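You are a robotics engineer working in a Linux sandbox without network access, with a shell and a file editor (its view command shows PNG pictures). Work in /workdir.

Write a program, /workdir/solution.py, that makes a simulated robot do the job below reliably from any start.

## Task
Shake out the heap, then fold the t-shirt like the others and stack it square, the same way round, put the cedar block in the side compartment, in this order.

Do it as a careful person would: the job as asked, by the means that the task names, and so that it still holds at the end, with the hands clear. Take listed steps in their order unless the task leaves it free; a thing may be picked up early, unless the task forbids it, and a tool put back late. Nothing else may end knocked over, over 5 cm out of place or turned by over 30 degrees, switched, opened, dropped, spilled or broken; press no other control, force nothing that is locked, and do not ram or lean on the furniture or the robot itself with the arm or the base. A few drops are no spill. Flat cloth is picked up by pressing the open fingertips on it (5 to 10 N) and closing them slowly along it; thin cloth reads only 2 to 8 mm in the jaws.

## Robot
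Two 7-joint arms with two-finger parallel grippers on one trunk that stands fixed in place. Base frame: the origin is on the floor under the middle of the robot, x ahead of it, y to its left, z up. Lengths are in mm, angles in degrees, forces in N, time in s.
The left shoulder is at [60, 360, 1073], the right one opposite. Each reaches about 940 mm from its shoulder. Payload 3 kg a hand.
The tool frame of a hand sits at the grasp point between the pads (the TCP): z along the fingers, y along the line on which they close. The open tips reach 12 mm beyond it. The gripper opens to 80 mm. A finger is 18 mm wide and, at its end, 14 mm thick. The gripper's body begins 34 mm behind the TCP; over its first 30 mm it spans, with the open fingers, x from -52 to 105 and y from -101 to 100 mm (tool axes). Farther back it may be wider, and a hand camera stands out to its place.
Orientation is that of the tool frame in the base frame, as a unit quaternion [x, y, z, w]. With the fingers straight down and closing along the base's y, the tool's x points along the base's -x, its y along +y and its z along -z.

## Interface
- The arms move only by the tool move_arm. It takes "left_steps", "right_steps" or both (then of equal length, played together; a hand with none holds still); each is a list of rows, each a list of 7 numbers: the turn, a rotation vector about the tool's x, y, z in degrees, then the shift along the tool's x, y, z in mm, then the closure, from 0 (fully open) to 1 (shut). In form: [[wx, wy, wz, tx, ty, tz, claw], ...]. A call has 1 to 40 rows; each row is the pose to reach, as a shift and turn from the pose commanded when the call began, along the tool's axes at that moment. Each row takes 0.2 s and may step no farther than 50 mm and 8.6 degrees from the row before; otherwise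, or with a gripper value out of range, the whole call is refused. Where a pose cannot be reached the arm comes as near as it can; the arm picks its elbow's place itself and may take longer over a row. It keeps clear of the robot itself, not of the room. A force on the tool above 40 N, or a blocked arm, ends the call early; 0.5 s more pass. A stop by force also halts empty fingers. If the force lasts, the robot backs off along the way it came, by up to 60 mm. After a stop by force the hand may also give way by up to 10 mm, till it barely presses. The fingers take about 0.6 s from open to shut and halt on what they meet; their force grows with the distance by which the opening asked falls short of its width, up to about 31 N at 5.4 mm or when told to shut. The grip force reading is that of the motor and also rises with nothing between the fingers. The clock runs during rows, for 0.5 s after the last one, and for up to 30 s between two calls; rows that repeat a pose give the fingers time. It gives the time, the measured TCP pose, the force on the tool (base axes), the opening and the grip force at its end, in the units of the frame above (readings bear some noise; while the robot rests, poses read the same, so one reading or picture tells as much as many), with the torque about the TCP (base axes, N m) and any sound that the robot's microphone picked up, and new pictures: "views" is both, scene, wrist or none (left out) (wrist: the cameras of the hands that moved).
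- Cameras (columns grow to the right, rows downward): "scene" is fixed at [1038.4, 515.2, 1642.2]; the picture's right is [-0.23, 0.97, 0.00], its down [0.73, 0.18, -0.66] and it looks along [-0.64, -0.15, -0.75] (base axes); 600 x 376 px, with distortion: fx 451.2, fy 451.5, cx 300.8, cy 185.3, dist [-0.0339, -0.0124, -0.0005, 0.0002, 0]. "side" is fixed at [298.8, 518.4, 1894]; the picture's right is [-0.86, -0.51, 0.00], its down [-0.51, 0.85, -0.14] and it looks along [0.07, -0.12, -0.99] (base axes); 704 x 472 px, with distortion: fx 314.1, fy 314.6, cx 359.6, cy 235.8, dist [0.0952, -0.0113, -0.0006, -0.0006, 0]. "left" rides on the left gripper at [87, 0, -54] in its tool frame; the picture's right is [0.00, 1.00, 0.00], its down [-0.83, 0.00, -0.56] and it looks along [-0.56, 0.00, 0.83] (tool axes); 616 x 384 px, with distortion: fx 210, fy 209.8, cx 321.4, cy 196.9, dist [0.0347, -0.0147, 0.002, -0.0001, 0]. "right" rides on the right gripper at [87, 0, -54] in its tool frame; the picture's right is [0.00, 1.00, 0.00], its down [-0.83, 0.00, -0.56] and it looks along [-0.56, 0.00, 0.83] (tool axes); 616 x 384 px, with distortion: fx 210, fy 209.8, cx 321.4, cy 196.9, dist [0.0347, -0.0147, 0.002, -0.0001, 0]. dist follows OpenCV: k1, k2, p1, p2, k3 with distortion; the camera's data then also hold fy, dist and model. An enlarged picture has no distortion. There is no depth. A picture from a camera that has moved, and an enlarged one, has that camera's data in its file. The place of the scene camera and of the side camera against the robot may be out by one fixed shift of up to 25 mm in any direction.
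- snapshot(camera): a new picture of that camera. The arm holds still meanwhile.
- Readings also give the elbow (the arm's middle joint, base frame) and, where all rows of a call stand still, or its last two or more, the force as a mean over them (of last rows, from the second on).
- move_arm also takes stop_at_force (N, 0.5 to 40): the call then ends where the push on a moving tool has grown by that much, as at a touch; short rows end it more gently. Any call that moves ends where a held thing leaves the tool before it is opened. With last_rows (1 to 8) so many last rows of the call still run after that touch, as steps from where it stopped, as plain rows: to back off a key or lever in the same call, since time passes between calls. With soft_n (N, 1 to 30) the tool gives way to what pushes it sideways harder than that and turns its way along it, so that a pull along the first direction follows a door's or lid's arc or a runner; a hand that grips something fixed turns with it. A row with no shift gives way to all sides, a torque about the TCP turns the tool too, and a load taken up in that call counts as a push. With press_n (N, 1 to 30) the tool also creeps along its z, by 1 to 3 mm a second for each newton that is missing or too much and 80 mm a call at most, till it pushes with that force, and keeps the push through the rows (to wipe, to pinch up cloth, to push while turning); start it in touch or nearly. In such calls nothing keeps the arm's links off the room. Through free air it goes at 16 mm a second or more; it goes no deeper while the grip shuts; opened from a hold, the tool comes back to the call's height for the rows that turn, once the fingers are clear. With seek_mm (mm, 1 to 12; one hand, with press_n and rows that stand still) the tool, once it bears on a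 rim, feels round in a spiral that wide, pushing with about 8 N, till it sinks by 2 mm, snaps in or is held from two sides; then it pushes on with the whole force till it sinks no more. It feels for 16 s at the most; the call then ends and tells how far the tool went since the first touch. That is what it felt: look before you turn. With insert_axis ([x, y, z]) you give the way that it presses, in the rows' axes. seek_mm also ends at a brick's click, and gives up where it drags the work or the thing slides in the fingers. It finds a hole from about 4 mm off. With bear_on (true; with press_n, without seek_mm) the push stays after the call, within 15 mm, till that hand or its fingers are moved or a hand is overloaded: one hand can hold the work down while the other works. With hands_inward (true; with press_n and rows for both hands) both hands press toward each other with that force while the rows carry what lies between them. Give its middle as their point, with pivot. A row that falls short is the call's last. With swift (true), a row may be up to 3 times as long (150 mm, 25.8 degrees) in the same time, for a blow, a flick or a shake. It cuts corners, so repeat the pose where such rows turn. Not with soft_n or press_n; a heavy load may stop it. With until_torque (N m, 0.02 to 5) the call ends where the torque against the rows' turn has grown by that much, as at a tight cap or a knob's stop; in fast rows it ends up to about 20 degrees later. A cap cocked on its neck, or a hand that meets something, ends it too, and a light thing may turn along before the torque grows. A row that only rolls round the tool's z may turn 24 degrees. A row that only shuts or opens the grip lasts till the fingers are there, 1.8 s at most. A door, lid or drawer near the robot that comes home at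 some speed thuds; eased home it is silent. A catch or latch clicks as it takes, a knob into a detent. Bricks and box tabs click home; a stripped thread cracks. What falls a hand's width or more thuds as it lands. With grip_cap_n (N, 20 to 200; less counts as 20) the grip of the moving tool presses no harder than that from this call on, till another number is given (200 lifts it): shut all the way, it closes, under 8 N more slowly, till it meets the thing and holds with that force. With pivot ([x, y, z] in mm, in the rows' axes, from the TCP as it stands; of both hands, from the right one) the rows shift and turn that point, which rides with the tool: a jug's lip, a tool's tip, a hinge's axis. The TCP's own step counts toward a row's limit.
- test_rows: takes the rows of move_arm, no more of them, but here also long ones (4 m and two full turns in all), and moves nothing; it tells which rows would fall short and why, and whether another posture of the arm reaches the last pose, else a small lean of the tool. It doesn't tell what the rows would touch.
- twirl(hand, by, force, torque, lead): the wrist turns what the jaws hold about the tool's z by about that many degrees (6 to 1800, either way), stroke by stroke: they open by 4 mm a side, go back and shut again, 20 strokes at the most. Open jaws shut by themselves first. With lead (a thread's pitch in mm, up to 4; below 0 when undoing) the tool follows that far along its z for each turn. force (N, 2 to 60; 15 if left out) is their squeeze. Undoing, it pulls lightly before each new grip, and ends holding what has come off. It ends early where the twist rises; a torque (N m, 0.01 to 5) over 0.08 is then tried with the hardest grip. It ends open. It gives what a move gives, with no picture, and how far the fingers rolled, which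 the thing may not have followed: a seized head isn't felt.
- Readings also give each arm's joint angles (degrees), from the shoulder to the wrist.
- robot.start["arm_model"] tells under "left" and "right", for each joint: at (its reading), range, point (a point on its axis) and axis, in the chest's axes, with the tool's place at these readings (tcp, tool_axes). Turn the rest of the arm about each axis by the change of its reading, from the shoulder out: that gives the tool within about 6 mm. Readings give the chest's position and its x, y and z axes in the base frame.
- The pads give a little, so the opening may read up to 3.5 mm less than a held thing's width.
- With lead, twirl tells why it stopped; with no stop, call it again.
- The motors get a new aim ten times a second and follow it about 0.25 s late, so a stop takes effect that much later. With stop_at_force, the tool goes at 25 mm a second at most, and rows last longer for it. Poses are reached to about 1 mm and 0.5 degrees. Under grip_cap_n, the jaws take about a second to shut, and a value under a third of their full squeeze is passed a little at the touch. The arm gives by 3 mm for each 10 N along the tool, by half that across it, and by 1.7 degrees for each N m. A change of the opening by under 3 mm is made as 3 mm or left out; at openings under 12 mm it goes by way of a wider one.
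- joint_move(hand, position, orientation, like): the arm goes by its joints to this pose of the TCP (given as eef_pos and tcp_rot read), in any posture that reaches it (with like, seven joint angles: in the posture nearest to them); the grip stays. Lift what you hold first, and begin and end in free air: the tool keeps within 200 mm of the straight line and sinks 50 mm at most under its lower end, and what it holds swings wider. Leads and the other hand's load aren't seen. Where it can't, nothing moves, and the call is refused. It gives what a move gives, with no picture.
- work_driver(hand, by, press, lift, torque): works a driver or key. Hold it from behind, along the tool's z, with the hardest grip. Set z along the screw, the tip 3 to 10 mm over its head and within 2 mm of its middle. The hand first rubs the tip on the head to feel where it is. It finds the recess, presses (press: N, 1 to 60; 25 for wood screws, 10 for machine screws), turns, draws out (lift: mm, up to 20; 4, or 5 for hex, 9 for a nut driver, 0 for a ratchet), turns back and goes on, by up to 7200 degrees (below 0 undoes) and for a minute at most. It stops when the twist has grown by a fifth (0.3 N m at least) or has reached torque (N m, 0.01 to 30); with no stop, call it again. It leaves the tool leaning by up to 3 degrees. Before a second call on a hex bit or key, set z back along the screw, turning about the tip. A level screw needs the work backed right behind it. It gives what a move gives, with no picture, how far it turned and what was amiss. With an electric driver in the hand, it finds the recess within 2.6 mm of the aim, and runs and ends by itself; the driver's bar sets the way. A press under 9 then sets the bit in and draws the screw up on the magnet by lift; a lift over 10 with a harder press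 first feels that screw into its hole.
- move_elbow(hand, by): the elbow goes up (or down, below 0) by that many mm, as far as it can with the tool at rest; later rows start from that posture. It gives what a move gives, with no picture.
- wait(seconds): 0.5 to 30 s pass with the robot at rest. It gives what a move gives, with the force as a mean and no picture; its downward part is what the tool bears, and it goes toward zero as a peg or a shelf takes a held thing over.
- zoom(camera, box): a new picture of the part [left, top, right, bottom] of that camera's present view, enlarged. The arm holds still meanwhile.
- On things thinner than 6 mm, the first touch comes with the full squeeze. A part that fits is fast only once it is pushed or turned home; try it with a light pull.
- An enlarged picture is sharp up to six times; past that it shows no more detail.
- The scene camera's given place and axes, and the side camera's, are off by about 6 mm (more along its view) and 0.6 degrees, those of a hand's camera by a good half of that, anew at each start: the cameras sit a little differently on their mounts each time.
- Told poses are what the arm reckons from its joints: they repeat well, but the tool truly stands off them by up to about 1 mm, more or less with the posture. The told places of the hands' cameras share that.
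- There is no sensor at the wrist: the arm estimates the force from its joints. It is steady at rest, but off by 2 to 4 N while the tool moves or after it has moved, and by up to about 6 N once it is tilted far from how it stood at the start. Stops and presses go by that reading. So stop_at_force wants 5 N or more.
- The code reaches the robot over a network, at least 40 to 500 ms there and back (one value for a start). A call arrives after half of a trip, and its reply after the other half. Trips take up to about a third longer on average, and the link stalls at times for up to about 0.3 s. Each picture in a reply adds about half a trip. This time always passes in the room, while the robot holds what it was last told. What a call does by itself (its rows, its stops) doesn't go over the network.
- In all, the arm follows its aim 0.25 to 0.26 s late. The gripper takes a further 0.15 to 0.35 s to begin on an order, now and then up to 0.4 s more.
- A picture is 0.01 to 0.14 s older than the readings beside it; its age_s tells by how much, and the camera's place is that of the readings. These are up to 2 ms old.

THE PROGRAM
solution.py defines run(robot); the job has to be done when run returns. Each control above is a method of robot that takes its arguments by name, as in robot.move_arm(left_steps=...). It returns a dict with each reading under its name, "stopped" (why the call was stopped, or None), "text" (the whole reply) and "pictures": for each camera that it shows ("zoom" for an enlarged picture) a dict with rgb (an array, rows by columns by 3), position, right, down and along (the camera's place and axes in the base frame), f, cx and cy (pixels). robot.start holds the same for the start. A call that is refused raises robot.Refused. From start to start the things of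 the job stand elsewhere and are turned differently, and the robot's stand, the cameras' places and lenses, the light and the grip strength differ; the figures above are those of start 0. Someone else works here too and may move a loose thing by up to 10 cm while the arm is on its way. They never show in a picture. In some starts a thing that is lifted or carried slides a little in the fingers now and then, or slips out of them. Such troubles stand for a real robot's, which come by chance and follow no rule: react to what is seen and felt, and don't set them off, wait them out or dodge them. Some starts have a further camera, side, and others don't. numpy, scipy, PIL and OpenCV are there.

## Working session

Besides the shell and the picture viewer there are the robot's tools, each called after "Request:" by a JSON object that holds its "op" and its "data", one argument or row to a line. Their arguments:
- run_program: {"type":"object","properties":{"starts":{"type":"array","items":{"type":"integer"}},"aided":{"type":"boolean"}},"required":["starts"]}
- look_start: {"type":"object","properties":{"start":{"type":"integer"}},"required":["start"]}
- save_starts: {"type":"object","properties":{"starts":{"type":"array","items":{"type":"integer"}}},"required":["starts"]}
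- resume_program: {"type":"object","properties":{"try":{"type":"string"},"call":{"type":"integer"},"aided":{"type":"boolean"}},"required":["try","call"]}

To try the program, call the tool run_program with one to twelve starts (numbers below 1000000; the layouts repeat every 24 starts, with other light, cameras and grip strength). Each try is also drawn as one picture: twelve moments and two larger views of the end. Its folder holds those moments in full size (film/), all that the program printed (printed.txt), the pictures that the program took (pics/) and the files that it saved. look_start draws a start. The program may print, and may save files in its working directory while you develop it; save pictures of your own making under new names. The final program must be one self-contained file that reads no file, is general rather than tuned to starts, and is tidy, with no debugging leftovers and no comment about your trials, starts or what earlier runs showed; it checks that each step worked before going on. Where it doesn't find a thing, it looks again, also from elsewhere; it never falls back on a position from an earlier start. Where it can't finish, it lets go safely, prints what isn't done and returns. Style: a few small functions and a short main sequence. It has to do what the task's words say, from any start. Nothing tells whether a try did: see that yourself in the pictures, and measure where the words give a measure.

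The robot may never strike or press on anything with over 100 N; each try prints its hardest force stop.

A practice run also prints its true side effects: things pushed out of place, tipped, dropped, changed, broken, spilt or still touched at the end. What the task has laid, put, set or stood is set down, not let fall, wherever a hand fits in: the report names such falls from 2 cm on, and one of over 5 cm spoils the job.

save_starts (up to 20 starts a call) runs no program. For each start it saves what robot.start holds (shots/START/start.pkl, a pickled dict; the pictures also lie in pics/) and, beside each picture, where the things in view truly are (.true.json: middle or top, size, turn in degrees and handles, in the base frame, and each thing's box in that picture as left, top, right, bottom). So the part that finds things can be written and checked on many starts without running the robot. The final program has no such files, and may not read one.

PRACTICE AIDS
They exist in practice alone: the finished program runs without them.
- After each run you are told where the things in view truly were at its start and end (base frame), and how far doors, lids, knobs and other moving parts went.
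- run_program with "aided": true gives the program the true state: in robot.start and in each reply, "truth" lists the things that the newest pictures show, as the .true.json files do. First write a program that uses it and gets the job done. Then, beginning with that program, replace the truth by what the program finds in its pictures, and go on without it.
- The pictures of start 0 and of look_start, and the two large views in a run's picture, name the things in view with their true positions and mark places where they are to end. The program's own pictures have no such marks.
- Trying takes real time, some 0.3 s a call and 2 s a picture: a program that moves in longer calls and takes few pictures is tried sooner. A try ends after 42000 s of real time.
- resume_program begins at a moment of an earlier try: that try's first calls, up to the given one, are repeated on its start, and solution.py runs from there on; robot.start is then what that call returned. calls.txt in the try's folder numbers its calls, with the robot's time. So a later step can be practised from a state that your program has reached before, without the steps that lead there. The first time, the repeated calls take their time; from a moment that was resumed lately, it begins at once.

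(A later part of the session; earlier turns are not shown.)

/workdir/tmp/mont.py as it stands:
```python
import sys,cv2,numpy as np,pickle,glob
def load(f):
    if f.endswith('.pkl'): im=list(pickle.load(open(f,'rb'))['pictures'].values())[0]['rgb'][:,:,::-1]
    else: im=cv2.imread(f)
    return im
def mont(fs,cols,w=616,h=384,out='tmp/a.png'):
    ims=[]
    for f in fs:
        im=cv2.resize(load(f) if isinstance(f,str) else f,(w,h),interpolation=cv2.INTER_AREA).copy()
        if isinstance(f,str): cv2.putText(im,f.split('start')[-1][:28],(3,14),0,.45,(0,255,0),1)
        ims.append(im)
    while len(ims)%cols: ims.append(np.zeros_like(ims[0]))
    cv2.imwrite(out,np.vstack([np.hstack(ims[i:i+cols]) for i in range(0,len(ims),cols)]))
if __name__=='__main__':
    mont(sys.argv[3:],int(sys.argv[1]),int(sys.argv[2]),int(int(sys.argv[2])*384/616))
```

```bash
cd /workdir && sed -n 1,420p dev/job.py
```

```text
# ---------------------------------------------------------------- the table

class Bench:
    """What is known of the table and the things on it, and the arms that work there."""

    def __init__(self, arms):
        self.arms = arms
        self.rest = {h: viewing(h, above((640, 400 * SIDE[h]), 0), 480, 0) for h in HANDS}
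        self.pictures = []
        self.survey(self.rest)
        self.survey({"left": pose(self.rest["left"][:3], 85, 5 * way(85)), "right": viewing("right", above((680, 0), 0), 480, 0)})
        pile = self.patch("red")
        hand = nearest_hand(pile)
        self.rest[hand] = viewing(hand, above(pile, 0), 440)
        self.survey(self.rest)
        pile = self.patch("red")
        picture = arms.photo(hand, above(pile, TRAY_HEIGHT), 260)
        self.home = self.tray = find_tray(picture, pile, range(0, 360, 3))
        pile = find_pile(picture, self.tray)
        self.pile_spot, self.pile_turn = np.ravel(spots_of(self.tray, pile[None, :2])), wrap(pile[2] - self.tray[2])
        self.shirt = self.patch("yellow")
        self.block = self.likeliest_block()
        self.map_room()
        note("bench", self.home, pile, self.shirt, self.block)

    def survey(self, poses):
        """Take a picture from each pose and work out anew where the table top lies and where it is bare."""
        self.arms.move({h: [q] for h, q in poses.items()}, step=100)
        self.pictures += [self.arms.photo(h) for h in poses]
        self.plans = [Plan(picture, above((500, 100), 0), (700, 1200), 4) for picture in self.pictures]
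        self.plan = self.plans[0]
        bare = np.zeros_like(self.plan.seen)
        for plan in self.plans:
            wood = plan.wood & (plan.edges() < 0.017)
            if wood.any():
                bare |= ndimage.binary_opening(wood & (plan.rgb[..., 0] > 0.6 * np.percentile(plan.rgb[wood, 0], 80)), iterations=2)
        self.bare = largest(bare)
        hull = cv2.convexHull(cv2.findNonZero(np.uint8(self.bare)))
        self.top = cv2.fillConvexPoly(np.zeros(bare.shape, np.uint8), hull, 1) > 0
        self.inland = distance_inside(self.top, self.plan.cell)

    def patch(self, colour):
        """The middle of the largest patch of a colour on the table within reach."""
        near = (self.inland > -100) & (np.minimum(*(radius(h, self.plan.xy) for h in HANDS)) < 950)
        patches = [largest(getattr(plan, colour) & near, 6) for plan in self.plans]
        patches = [self.plan.xy[p].mean(0) for p in patches if p.sum() > max(0.6 * max(map(np.sum, patches)), 600)]
        if not patches:
            raise Failure(f"no {colour} shirt is to be seen")
        return np.median(patches, 0)

    def likeliest_block(self):
        finds = []
        for picture in self.pictures:
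            plan = Plan(picture, above((600, 100), BLOCK[2]), (400, 800), 3.5)
            allowed = (self.depth(plan.xy) > 10) & (norm(plan.xy - picture["position"][:2]) < 550)
            finds.append(find_block(plan, allowed & (outside(self.tray, (-165, 165), (-165, 165), plan.xy) > 0), range(0, 180, 10)))
        note("blocks", *[(round(float(s), 2), site) for s, site in finds])
        return max(finds, key=lambda find: sum(max(s, 0) for s, site in finds if norm(site[:2] - find[1][:2]) < 25) + find[0])[1]

    def map_room(self):
        """How far each place is from the things that stay; the heap and the tray do not count."""
        xy = self.plan.xy
        heap = np.sum([plan.yellow for plan in self.plans], 0) >= 0.5 * np.maximum(np.sum([plan.seen for plan in self.plans], 0), 1)
        heap = ndimage.binary_dilation(largest(heap & (norm(xy - self.shirt) < 250)), iterations=6)
        taken = (self.inland > 12) & ~self.bare & ~heap & (outside(self.home, (-150, 150), (-150, 150), xy) > 30)
        taken = ndimage.binary_opening(taken) | (outside(self.block, (-35, 35), (-17, 17), xy) < 4)
        self.clear = distance_inside(~taken, self.plan.cell)

    def depth(self, points):
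        """How far points lie inside the table's edge."""
        return self.plan.value(self.inland, points)

    def room(self, points, tray=True):
        """How far points lie from other things."""
        room = self.plan.value(self.clear, points)
        return np.minimum(room, outside(self.home, (-150, 150), (-150, 150), points)) if tray else room

    def pile(self, tray):
        return np.concatenate([place(tray, *self.pile_spot), tray[..., 2:] + self.pile_turn], -1)

    def withdraw(self, hand):
        if not self.arms.holds(hand) and norm(self.arms[hand][:3] - self.rest[hand][:3]) > 20:
            self.arms.go(hand, self.rest[hand])

    def look(self, point, size, height, hand=None):
        """An enlarged picture of a circle round a point, from above. Returns it and the hand that took it."""
        hand = hand or min(HANDS, key=lambda h: norm(self.rest[h][:2] - point[:2]))
        self.withdraw(OTHER[hand])
        with suppress(Failure):
            self.arms.go(hand, viewing(hand, above(point, height), max(300, 1.7 * size)))
        return self.arms.photo(hand, above(point, height), size), hand


def nearest_hand(point):
    return min(HANDS, key=lambda h: radius(h, point))


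# ---------------------------------------------------------------- choosing where to work

def best_sites(margins, count=1):
    """The sites that keep all of margins(*sites) widest, and the narrowest margin."""
    random = np.random.default_rng(0)
    sites = random.uniform([250, -800, -180], [950, 900, 180], (4000 * count ** 2, count, 3))
    for spread in 0.8 ** np.arange(16):
        narrowest = np.array([m.reshape(len(sites), -1).min(1) for m in margins(*sites.swapaxes(0, 1))])
        order = np.argsort(np.logaddexp.reduce(-narrowest / 12, 0))[:80]
        best, margin = sites[order[0]], narrowest[:, order[0]]
        sites = np.vstack([sites[order], np.repeat(sites[order], 12, 0) + random.normal(size=(960, count, 3)) * spread * [60, 60, 20]])
    note("site", best.ravel(), np.round(margin).astype(int))
    return margin.min(), *best


def reach(hand, points, limit, least=380):
    return np.minimum(limit - radius(hand, points), radius(hand, points) - least)


def apart(left, right):
    """How far each of two hands at these points keeps to its own side of the other's arm."""
    margins = []
    for hand, own, other in (("left", left, right), ("right", right, left)):
        out, offset = unit(own - SHOULDER[hand][:2]), other - own
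        margins.append(SIDE[hand] * (offset[..., 0] * out[..., 1] - offset[..., 1] * out[..., 0])
                       + np.maximum((offset * out).sum(-1), 0))
    return np.minimum(*margins)


def plan_trail(bench, holder, taker, hang, low):
    """Where one hand can draw the shirt out, for a hand to take its trailing tip."""
    run = hang - low + 30

    def margins(site):
        tip, end = places(site, [(10, 0), (50 if low > 100 else 130, 0)]), place(site, run)
        yield from (reach(holder, site[..., :2], 900), reach(holder, end, 900 if low > 100 else 855), reach(taker, tip, 810))
        yield from (bench.room(places(site, grid((-20, run), (-70, 70)))), bench.depth(tip) - 50)
        yield bench.depth(end) + (60 if low > 100 else -30)
        yield norm(places(site, [(0, 0), (run, 0)]) - bench.rest[OTHER[holder]][:2]) - 260
        if low > 100:
            yield apart(tip[..., 0, :], end) - 120
    return best_sites(margins)


def plan_spread(bench, side, gap, run, cloth, pinches):
    """Where both hands can lay the shirt down along a site, the left one on the given side of it."""
    def margins(site):
        tracks = {h: places(site, [(0, side * SIDE[h] * gap / 2), (run, side * SIDE[h] * gap / 2)]) for h in HANDS}
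        yield from (reach(h, tracks[h], np.array([915, 900 if run < 300 else 865])) for h in HANDS)
        yield from (apart(*tracks.values()) - 120, bench.room(places(site, cloth)), bench.depth(places(site, cloth)) + 60)
        for hand, spot in pinches.items():
            yield from (reach(hand, place(site, *spot), 810), bench.depth(place(site, *spot)) - 35)
    return best_sites(margins)


def plan_strip(bench, side):
    """Where to fold the strip, with its held edge on the given side, and where the tray must be to take it."""
    hand, strip_area, tray_area = nearest_hand(bench.home), ((-190, 215), (-95, 95)), ((-150, 165), (-150, 150))

    def margins(strip, tray):
        strip_points, tray_points = places(strip, grid(*strip_area)), places(tray, grid(*tray_area))
        yield from (bench.room(strip_points), bench.depth(place(strip, -60)))
        for share in (0, 0.25, 0.5, 0.75):
            on_its_way = tray_points + share * (places(bench.home, grid(*tray_area)) - tray_points)
            yield np.minimum(bench.room(on_its_way, tray=False), outside(strip, *strip_area, on_its_way) - 5)
        yield from (2 * (bench.depth(tray[..., :2]) - 85), 3 * (60 - abs(wrap(tray[..., 2] - bench.home[2]))))
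        yield reach(hand, place(tray, TRAY_WALL), 770, 320)
        yield outside(tray, *tray_area, strip_points) - 5
        folding = {h: places(strip, [(10 + 185 * SIDE[h], 85 * side), (10 + 185 * SIDE[h], -95 * side)]) for h in HANDS}
        lifting = {h: place(strip, 0, 75 * SIDE[h]) for h in HANDS}
        laying = {h: places(bench.pile(tray), [(-105, 75 * SIDE[h]), (105, 75 * SIDE[h])]) for h in HANDS}
        for h in HANDS:
            yield from (reach(h, folding[h], np.array([865, 905])), reach(h, laying[h], np.array([875, 920])))
            yield from (reach(h, lifting[h], 810), bench.depth(lifting[h]) - 30)
        yield from (apart(*folding.values()) - 90, apart(*lifting.values()) - 30, apart(*laying.values()) - 30)
    return best_sites(margins, 2)


# ---------------------------------------------------------------- handling cloth

def pinch(arms, poses):
    """Press the open fingertips on cloth and close them along it."""
    for hand, q in poses.items():
        arms.go(hand, shifted(q, (0, 0, 110)))
    for push in (6, 9):
        arms.move({h: [q] for h, q in poses.items()}, step=32)
        claws = [PINCH, *np.linspace(PINCH, SHUT, 6), SHUT]
        arms.play({h: [shifted(arms[h], (*way(q[3]) * 0.6 * (row % 2), 0), claw) for row, claw in enumerate(claws)]
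                   for h, q in poses.items()}, press_n=push)
        poses = {h: q for h, q in poses.items() if not arms.holds(h)}
        if not poses:
            return
        arms.move({h: [shifted(q, (0, 0, 15))] * 3 for h, q in poses.items()})
    raise Failure("the fingers caught no cloth")


def check_hold(arms, hands):
    if not all(arms.holds(h) for h in hands):
        raise Failure("the shirt slipped from the fingers")


def shake(arms, hands):
    arms.move({h: [shifted(arms[h], (0, 0, -90 * low)) for low in (1, 1, 0, 0) * 2] for h in hands}, step=100)
    check_hold(arms, hands)


def held_line(arms):
    """The middle between the hands, the heading from the right one to the left one, and their distance."""
    left, right = arms["left"][:3], arms["right"][:3]
    return (left + right)[:2] / 2, heading(left - right), norm(left - right)


def carry(arms, stops, across, gap, floor=0, **options):
    """Move both hands through (middle, height) stops, a gap apart along the heading `across`."""
    here, now, _ = held_line(arms)
    turn = wrap(across - now)
    height = (arms["left"][2] + arms["right"][2]) / 2 - TABLE
    shares = np.linspace(0, 1, int(abs(turn) / 20) + 2)[1:]
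    stops = ([(here + s * (stops[0][0] - here), height + s * (stops[0][1] - height), s * turn) for s in shares]
             + [(middle, height, turn) for middle, height in stops[1:]])
    goals = {h: [] for h in HANDS}
    for middle, height, turned in stops:
        for _ in range(3):
            points = {h: above(middle + SIDE[h] * way(now + turned) * gap / 2, height) for h in HANDS}
            poses = {h: reaching(h, points[h], arms[h][3] + turned, floor) for h in HANDS}
            middle = middle + sum(poses[h][:2] - points[h][:2] for h in HANDS)
        for h in HANDS:
            goals[h].append(poses[h])
    arms.move(goals, **options)
    check_hold(arms, HANDS)


def hang_out(arms, middle, across, height, longest):
    """Raise what both hands hold, bring it over a place, pull it taut and shake it. Returns the hands' gap."""
    here, now, gap = held_line(arms)
    carry(arms, [(here, height)], now, gap - 15)
    carry(arms, [(middle, height)], across, gap - 15)
    carry(arms, [(middle, height)], across, longest, stop_at_force=7)
    note("taut", round(gap), round(held_line(arms)[2]))
    gap = held_line(arms)[2] - 8
    carry(arms, [(middle, height)], across, gap)
    shake(arms, HANDS)
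    return gap


def lay_down(arms, site, side, longest, hang, low):
    """Shake the shirt between both hands and lay it down along a site, its lower edge first."""
    across = site[2] + 90 * side
    gap = hang_out(arms, place(site, (hang - low) / 2), across, hang + 105, longest)
    carry(arms, [(site[:2], hang + 10)] + [(site[:2], hang)] * 2 + [(place(site, hang - low), low)], across, gap, step=35)


def trail(arms, hand, site, hang, low):
    """Lift the shirt with one hand, shake it, and draw it out along a site so that its lowest tip trails."""
    start, end = site[:2], place(site, hang - low + 30)
    arms.move({hand: [reaching(hand, above(arms[hand], 570), arms[hand][3])]})
    shake(arms, [hand])
    yaw = azimuth(hand, start)
    arms.move({hand: [reaching(hand, above(start, height), yaw) for height in (540, hang, hang)]})
    arms.move({hand: [reaching(hand, above(end, low), yaw)]}, step=35)
    check_hold(arms, [hand])


def take_edge(bench, hand, near, outward, lane=200):
    """Pinch the shirt just inside its outermost point along a heading, within a lane through a point."""
    picture, _ = bench.look(near, 200, 8, hand)
    points = find_cloth(picture, above(near, 8), 300)
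    bench.shirt = points.mean(0)
    ahead, aside = spots_of(np.array([*near, outward]), points)
    tip = points[np.argmax(ahead - 2 * np.maximum(abs(aside) - lane, 0))]
    point = points[norm(points - tip) < 28].mean(0)
    note("tip", hand, tip, point)
    out = azimuth(hand, point)
    pinch(bench.arms, {hand: gripping(hand, above(point, 24), out + 90, out)})


def grab_heap(bench, hand):
    """Take hold of the shirt near its middle, however it lies. Returns how far down it may hang."""
    arms = bench.arms
    for _ in range(4):
        picture, _ = bench.look(bench.shirt, 300, 25, hand)
        points = find_cloth(picture, above(bench.shirt, 25), 420)
        before, bench.shirt = bench.shirt, points[np.argmin(norm(points - points.mean(0)))]
        out = azimuth(hand, bench.shirt)
        q = shifted(gripping(hand, above(bench.shirt, 42), out + 90, out), claw=OPEN)
        arms.go(hand, shifted(q, (0, 0, 100)))
        if norm(before - bench.shirt) > 150:
            continue
        arms.move({hand: [shifted(q, (0, 0, 40))]})
        arms.move({hand: [q]}, stop_at_force=8)
        arms.grip([hand], SHUT)
        if not arms.holds(hand):
            arms.grip([hand], PINCH)
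            pinch(arms, {hand: shifted(arms[hand], (0, 0, -10))})
        return min(norm(points - bench.shirt).max() + 170, 500)
    raise Failure("the shirt does not stay where it is seen")


def take_trailing_tip(bench, holder, hang):
    """Lay down what one hand holds, and take its lowest tip with the right hand."""
    _, site = plan_trail(bench, holder, "right", hang, 30)
    bench.withdraw(OTHER[holder])
    trail(bench.arms, holder, site, hang, 30)
    bench.arms.let_go([holder])
    bench.shirt = place(site, hang / 2)
    take_edge(bench, "right", place(site, 110), site[2] + 180)


# ---------------------------------------------------------------- the steps of the job

def take_corner(bench):
    """From any heap, get a corner of the shirt into the right hand."""
    hand = "right" if radius("right", bench.shirt) < 800 else nearest_hand(bench.shirt)
    take_trailing_tip(bench, hand, grab_heap(bench, hand))


def spread(bench):
    """From a hem corner in the right hand, go by the far sleeve to the near shoulder, and lay the shirt flat."""
    arms = bench.arms
    _, site = plan_trail(bench, "right", "left", 500, 210)
    bench.withdraw("left")
    trail(arms, "right", site, 500, 210)
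    take_edge(bench, "left", place(site, 50), site[2] + 180)

    plans = {side: plan_spread(bench, side, 470, 200, grid((10, 120), (-110 * side, 90 * side)) + grid((120, 210), (-130 * side, 220 * side)),
                               {"left": (45, 30 * side)}) for side in (1, -1)}
    side = max(plans, key=lambda s: plans[s][0])
    site = plans[side][1]
    lay_down(arms, site, side, 520, 325, 125)
    arms.let_go(["left"])
    take_edge(bench, "left", place(site, 80, 25 * side), site[2] + 180, lane=8)

    _, site = plan_spread(bench, -1, 385, 350, grid((50, 350), (-205, 200)) + grid((0, 50), (-190, -50)),
                          {"left": (285, -190), "right": (285, 175)})
    lay_down(arms, site, -1, 460, 372, 22)
    arms.let_go(["left"])
    bench.shirt = place(site, 195)
    picture, _ = bench.look(bench.shirt, 290, 6, "left")
    fit, shirt = find_flat_shirt(picture, above(bench.shirt, 6))
    plain, collar = find_collar(arms.photo("left", above(place(shirt, 175), 6), 110), above(place(shirt, 195), 6), shirt[2] + np.arange(-20, 21, 4))
    note("flat", round(fit, 2), shirt, round(plain, 3), collar, "wanted", wrap(site[2] - 90))
    return fit, shirt, plain, collar


def shake_out(bench):
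    """Lay the shirt flat, whatever it takes. Returns the site of its neck and whether its front is up."""
    arms = bench.arms
    for _ in range(4):
        if not arms.holds("right"):
            take_corner(bench)
        fit, shirt, plain, collar = spread(bench)
        by_hem = spots_of(shirt, arms["right"][None, :2])[0][0] < 0
        if fit > 0.66 and by_hem and norm(arms["right"][:2] - place(shirt, -200, 150)) < 130:
            arms.let_go(["right"])
            face_up = plain > 0.026
            return np.array([*(collar[:2] if face_up else place(shirt, 195)), shirt[2]]), face_up
        if not by_hem:
            take_trailing_tip(bench, "right", 500)
    raise Failure("the shirt would not lie flat")


def fold_sides(bench, neck, face_up):
    """Lift the flat shirt along a line beside the collar, and lay it down with both sides folded under."""
    arms, side = bench.arms, 1 if face_up else -1
    _, strip, tray = plan_strip(bench, side)
    picture, _ = bench.look(bench.shirt, 290, 6, "left")
    points = find_cloth(picture, above(bench.shirt, 6), 400)
    ahead, aside = spots_of(neck, points)
    ahead = ahead[abs(aside - PINCH_LINE) < 8]
    if len(ahead) == 0 or np.ptp(ahead) < 320:
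        raise Failure("the shirt does not lie flat")
    ends = {"left": place(neck, ahead.max() - 14, PINCH_LINE), "right": place(neck, ahead.min() + 18, PINCH_LINE)}
    turn = wrap(strip[2] - neck[2])
    pinch(arms, {h: gripping(h, above(ends[h], 24), neck[2] + 90, azimuth(h, ends[h]) - 45 * SIDE[h] - turn / 2) for h in HANDS})
    middle = place(strip, 10, STRIP_WIDTH / 2 * side)
    gap = hang_out(arms, place(strip, 10), strip[2], 440, held_line(arms)[2] + 30)
    inward = way(strip[2] - 90 * side)
    carry(arms, [(middle + inward * (2 * STRIP_WIDTH - 335), 345)] * 3
          + [(middle + inward * (STRIP_WIDTH + 15), STRIP_WIDTH - 10), (middle, 20)], strip[2], gap, step=30)
    arms.let_go(HANDS)
    bench.shirt = strip[:2]
    return strip, tray


def inspect_strip(bench, strip):
    """The two points at which to lift the strip for its last fold, and the heading of its collar."""
    picture, hand = bench.look(strip, 250, 12)
    points = find_cloth(picture, above(strip, 12), 330)
    site, length, width = oblong(points, strip[2])
    ahead, aside = spots_of(site, points)
    plain, collar = find_collar(bench.arms.photo(hand, above(place(site, ahead.max() - 35), 12), 110),
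                                above(place(site, ahead.max() - 15), 12), site[2] + np.arange(-20, 21, 4))
    edges = np.array([np.percentile(aside[abs(ahead - a) < 12], (0.5, 99.5)) for a in ahead.max() - np.array([45, 100, 160, FOLD_LINE, 280, 340])])
    note("strip", site, round(length), round(width), "collar", round(plain, 3), np.ravel(spots_of(site, collar[None, :2])), wrap(collar[2] - site[2]), np.round(edges.T).astype(int).tolist())
    return {h: place(site, ahead.max() - FOLD_LINE, edges[3][int(h == "left")] - 12 * SIDE[h]) for h in HANDS}, site[2]


def slide_tray(bench, goal, slack):
    """Take the tray by the outer wall of its side compartment and slide it to a site."""
    arms, hand = bench.arms, nearest_hand(bench.home)
    for attempt in range(4):
        picture, _ = bench.look(bench.tray, 250, TRAY_HEIGHT, hand)
        bench.tray = tray = find_tray(picture, bench.tray, bench.tray[2] + np.arange(-45, 46, 3))
        turn = wrap(goal[2] - tray[2])
        if norm(tray[:2] - goal[:2]) < slack and abs(turn) < slack / 3:
            return picture
        if attempt == 3:
            raise Failure("the tray does not go where it is pushed")
        walls = [above(place(site, TRAY_WALL), 21) for site in (tray, goal)]
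        start = gripping(hand, walls[0], tray[2], azimuth(hand, walls[0]) - 45 * SIDE[hand] - turn / 2, twist=0)
        end = gripping(hand, walls[1], goal[2], start[3] + turn, twist=0)
        for q, site in ((start, tray), (end, goal)):
            q[4:6] -= 12 * way(site[2])
        arms.go(hand, shifted(start, (0, 0, 110)))
        arms.move({hand: [shifted(start, (0, 0, 25))]})
        if not arms.move({hand: [start]}, stop_at_force=10):
            arms.grip([hand], SHUT)
        if arms.holds(hand):
            arms.move({hand: [shifted(end, claw=SHUT)]}, step=25)
            bench.tray = goal
        arms.let_go([hand])
```

```bash
cd /workdir && sed -n 420,552p dev/job.py; ls runs | tail -30; ls tmp | head -100; cat tmp/v2.py; cat tmp/lib.py
```

```text
        arms.let_go([hand])


def fold_onto_pile(bench, points, along, pile):
    """Lift the strip by its middle and lay it on the pile, the hem half under the collar half."""
    arms = bench.arms
    poses = {h: gripping(h, above(points[h], 25), along, along - 90 * SIDE[h], twist=20) for h in HANDS}
    pinch(arms, poses)
    here, now, gap = held_line(arms)
    top = PILE_HEIGHT + FOLD_LINE
    carry(arms, [(here + 15 * way(along), 120), (here + 15 * way(along), top + 40)], now, gap, step=30)
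    carry(arms, [(place(pile, 105), top + 30)] * 3, pile[2] + 90, gap, step=30)
    carry(arms, [(place(pile, 105), top + 12)] * 2 + [(place(pile, -104), PILE_HEIGHT + 27)], pile[2] + 90, gap, TRAY_HEIGHT, step=25)
    arms.let_go(HANDS)
    bench.shirt = pile[:2]


def inspect_stack(bench, pile):
    level = PILE_HEIGHT + 12
    picture, hand = bench.look(pile, 190, level)
    points = find_cloth(picture, above(pile, level), 260)
    site, length, width = oblong(points, pile[2])
    ahead, aside = spots_of(pile, points)
    plain, collar = find_collar(bench.arms.photo(hand, above(place(pile, 75), level), 110), above(place(pile, 95), level), pile[2] + np.arange(-20, 21, 4))
    note("stack", np.round([ahead.min(), ahead.max(), aside.min(), aside.max()]), round(length), round(width), round(wrap(site[2] - pile[2])), "fill", round(len(points) * 4 / length / width, 2),
         "collar", round(plain, 3), np.ravel(spots_of(pile, collar[None, :2])), wrap(collar[2] - pile[2]))


def locate_block(bench, hand, height, yaw=None):
    """The block's site from one look at where it was."""
    near = above(bench.block, BLOCK[2])
    bench.arms.go(hand, viewing(hand, near, height, yaw))
    plan = Plan(bench.arms.photo(hand, near, 0.5 * height), near, 0.6 * height, 1.5)
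    score, site = find_block(plan, bench.depth(plan.xy) > 0, range(0, 180, 3))
    note("block", round(score, 2), site)
    if score < 0.3:
        raise Failure("the block is not where it was")
    return site


def block_poses(hand, block, goal, floor):
    """Poses that take the block by its ends and set it down, leaning alike: away from the right of the goal site."""
    for tilt in (-18, 18):
        with suppress(Failure):
            yaw = goal[2] + 90 * np.sign(tilt)
            end = gripping(hand, above(goal, floor + 17), goal[2], yaw, 0, [tilt])
            start = gripping(hand, above(block, 19), block[2], end[3], 0, [tilt])
            if abs(wrap(end[3] - yaw)) < 1:
                return shifted(start, claw=OPEN), shifted(end, claw=SHUT)
    raise Failure("the block is out of reach")


def move_block(bench, hand, goal, floor):
    """Carry the block to a site. Two looks from opposite sides cancel the camera's error."""
    arms = bench.arms
    yaw = block_poses(hand, bench.block, goal, floor)[0][3]
    opposite = min(yaw - 180, yaw + 180, key=lambda y: abs(feasible_yaw(hand, bench.block, y) - y))
    first, second = (locate_block(bench, hand, 210, y) for y in (opposite, yaw))
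    if norm(first[:2] - second[:2]) > 20:
        raise Failure("the block has moved")
    bench.block = second + np.array([*(first - second)[:2], wrap(first[2] - second[2], 180)]) / 2
    start, end = block_poses(hand, bench.block, goal, floor)
    arms.move({hand: [shifted(start, (0, 0, 70)), shifted(start, (0, 0, 20))]})
    if arms.move({hand: [start]}, stop_at_force=7):
        raise Failure("a finger came down on the block")
    arms.grip([hand], SHUT)
    if abs(arms.opening(hand) - BLOCK[0]) > 5:
        raise Failure("the block is not between the fingers")
    arms.move({hand: [shifted(start, (0, 0, 42), SHUT), shifted(end, (0, 0, 44 - floor)), shifted(end, (0, 0, 28))]})
    arms.move({hand: [end]}, stop_at_force=6)
    if arms[hand][2] > end[2] + 9:
        raise Failure("the block met something on its way down")


def block_route(bench):
    """The hand, goal and floor height for the block's next move: into the compartment, or else nearer to it."""
    goals = sorted((np.array([*place(bench.tray, COMPARTMENT + 3, aside), bench.tray[2] + 90]) for aside in (-60, 60)),
                   key=lambda site: norm(site[:2]))
    for hand in sorted(HANDS, key=lambda h: radius(h, goals[0])):
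        with suppress(Failure):
            block_poses(hand, bench.block, goals[0], TRAY_FLOOR)
            return hand, goals[0], TRAY_FLOOR
    _, goal = best_sites(lambda site: [bench.room(site[..., :2]) - 60, bench.depth(site[..., :2]) - 50,
                                       *(reach(h, site[..., :2], 760) for h in HANDS)])
    hand = nearest_hand(bench.block)
    return hand, np.array([*goal[:2], azimuth(hand, goal) + 90]), 0


def stow_block(bench):
    arms = bench.arms
    for _ in range(8):
        hand, goal, floor = block_route(bench)
        bench.withdraw(OTHER[hand])
        before = bench.block
        try:
            bench.block = locate_block(bench, hand, 320)
        except Failure:
            bench.pictures = []
            bench.survey(bench.rest)
            bench.block = bench.likeliest_block()
            continue
        if outside(bench.tray, (COMPARTMENT - 18, COMPARTMENT + 18), (-115, 115), bench.block[None, :2])[0] < 0:
            return
        if norm(bench.block[:2] - before[:2]) < 30:
            try:
                move_block(bench, hand, goal, floor)
            except Failure as failure:
                note("FAIL", failure)
            if arms.claw[hand] == SHUT:
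                bench.block = np.array([*arms[hand][:2], arms[hand][3] + 90])
            arms.grip([hand], OPEN)
            arms.move({hand: [shifted(arms[hand], (0, 0, 130))]})
    raise Failure("the block would not go into the side compartment")


PINCH_LINE, STRIP_WIDTH, FOLD_LINE = 86, 172, 218


def run(robot):
    robot = Spy(robot)  # dev
    try:
        bench = Bench(Arms(robot))
        strip, tray = fold_sides(bench, *shake_out(bench))
        points, along = inspect_strip(bench, strip)
        pile = find_pile(slide_tray(bench, tray, 20), bench.tray)
        fold_onto_pile(bench, points, along, pile)
        inspect_stack(bench, pile)
        slide_tray(bench, bench.home, 15)
        stow_block(bench)
        for hand in HANDS:
            bench.withdraw(hand)
    except Exception:
        note(traceback.format_exc())
007_start91
008_start49
009_start49
010_start49
011_start49
012_start101
012_start102
012_start104
012_start107
012_start110
012_start111
012_start112
012_start118
012_start96
012_start97
012_start98
012_start99
013_start1
014_start101
014_start102
014_start104
014_start107
014_start110
014_start111
014_start112
014_start118
014_start96
014_start97
014_start98
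014_start99
a.png
b.png
c1.py
crop.py
fake.py
fk2.py
fk49.py
k1.py
lib.py
mont.py
o1.py
p1.py
s1.py
s2.py
s3.py
s4.py
s5.py
scene0.png
scene1.png
side0.png
side1.png
tips.py
v1.py
v2.py
w
zs.py
from lib import *
def outline(plan,colour='yellow'):
    mask=ndimage.binary_fill_holes(largest(getattr(plan,colour),2))
    c=max(cv2.findContours(np.uint8(mask),cv2.RETR_EXTERNAL,cv2.CHAIN_APPROX_NONE)[0],key=len)[:,0]
    return plan.xy[c[:,1],c[:,0]]
def notches(edge):
    hull=np.sort(cv2.convexHull(np.float32(edge),returnPoints=False).ravel()); out=[]
    for i,j in zip(hull,np.roll(hull,-1)):
        part=np.roll(edge,-i,0)[:(j-i)%len(edge)+1]; w=norm(part[-1]-part[0])
        site=np.array([*(part[0]+part[-1])/2,heading(part[-1]-part[0])+90])
        d=-spots_of(site,part)[0]
        if 70<w<140 and d.max()>7: out.append((site,w,d.max()))
    return out
def band(plan,site,w):
    log=np.log(plan.rgb.mean(-1)+6); dark=cv2.GaussianBlur(log,(0,0),4/plan.cell)-cv2.GaussianBlur(log,(0,0),1.2/plan.cell); t=np.radians(np.arange(-60,61,3)); best=[]
    for d in range(30,80,2):
        best.append(max(np.median(plan.value(dark,places(site,np.c_[-d*np.cos(t)**p,s+w/2*k*np.sin(t)]))) for p in (1,) for k in(.8,.9,1,1.1) for s in (-6,0,6)))
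    return np.array(best)
ims=[]
for key,back,z in(('flat',2,4),('strip',2,12),('stack',2,60)):
  for name,pic,t,l in shots('014',key,back,[97,101,102,104,110,112,118]):
    c=np.mean(t['own_corners'],0); pl=Plan(pic,above(c,z),330,1.5); e=outline(pl); N=notches(e)
    v=View(pic,above(t['neck'],z),120,300,name); v.truth(t); v.line(e,(0,255,0))
    for i,(s,w,d) in enumerate(N):
        v.line(places(s,[(0,-w/2),(0,0),(15,0),(0,0),(0,w/2)]),(255,0,0)); b=band(pl,s,w); v.text(f'{w:.0f} {d:.0f} e{norm(s[:2]-t["neck"][:2]):.0f} {b.max()*1000:.0f}@{30+2*b.argmax()}',30+15*i)
    ims.append(v.im)
mont(ims,6,300,300)
import sys,re,glob,pickle,os; sys.path[:0]=['/workdir','/workdir/tmp']; os.chdir('/workdir')
exec(open('dev/core.py').read()); exec(open('dev/see.py').read())
np.set_printoptions(precision=1, suppress=True, linewidth=200)
def note(*a): pass
from mont import mont
def shots(run,key,back,starts=None):
    for d in sorted(glob.glob(f'runs/{run}_start*')):
        n=int(d.split('start')[1])
        if starts and n not in starts: continue
        z=[]
        for l in open(d+'/log.txt'):
            m=re.match(r'  #(\d+) (zoom|snapshot)',l)
            if m: z.append(int(m[1]))
            if l.startswith(key):
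                r=pickle.load(open(glob.glob(f'{d}/{z[-back]:03d}_*.pkl')[0],'rb'))
                t=next((t for t in r.get('truth') or [] if t['name']=='yellow t-shirt'),None)
                yield f'{n}/{z[-back]}',list(r['pictures'].values())[0],t,l
class View:
    def __init__(s,pic,c,half,w,name=''):
        s.p=Plan(pic,c,half,2*half/w); s.im=np.ascontiguousarray(np.uint8(s.p.rgb[...,::-1]*s.p.seen[...,None])[::-1,::-1].swapaxes(0,1)[...].swapaxes(0,1).swapaxes(0,1)); s.w=s.im.shape[0]
        cv2.putText(s.im,name,(3,14),0,.5,(0,255,0),1)
    def px(s,q): a=(np.array(q)[...,:2]-s.p.xy[0,0])/s.p.cell; return np.int32(np.round(s.w-1-a[...,::-1]))
    def dot(s,q,col=(255,0,0),r=4): cv2.circle(s.im,s.px(q),r,col,1)
    def line(s,q,col=(255,0,0),closed=False): cv2.polylines(s.im,[s.px(q)],closed,col,1)
    def text(s,t,y=30): cv2.putText(s.im,t,(3,y),0,.45,(255,255,255),1)
    def truth(s,t):
        for q in t['own_corners']+[t['neck']]: s.dot(q,(255,255,255),3)
```

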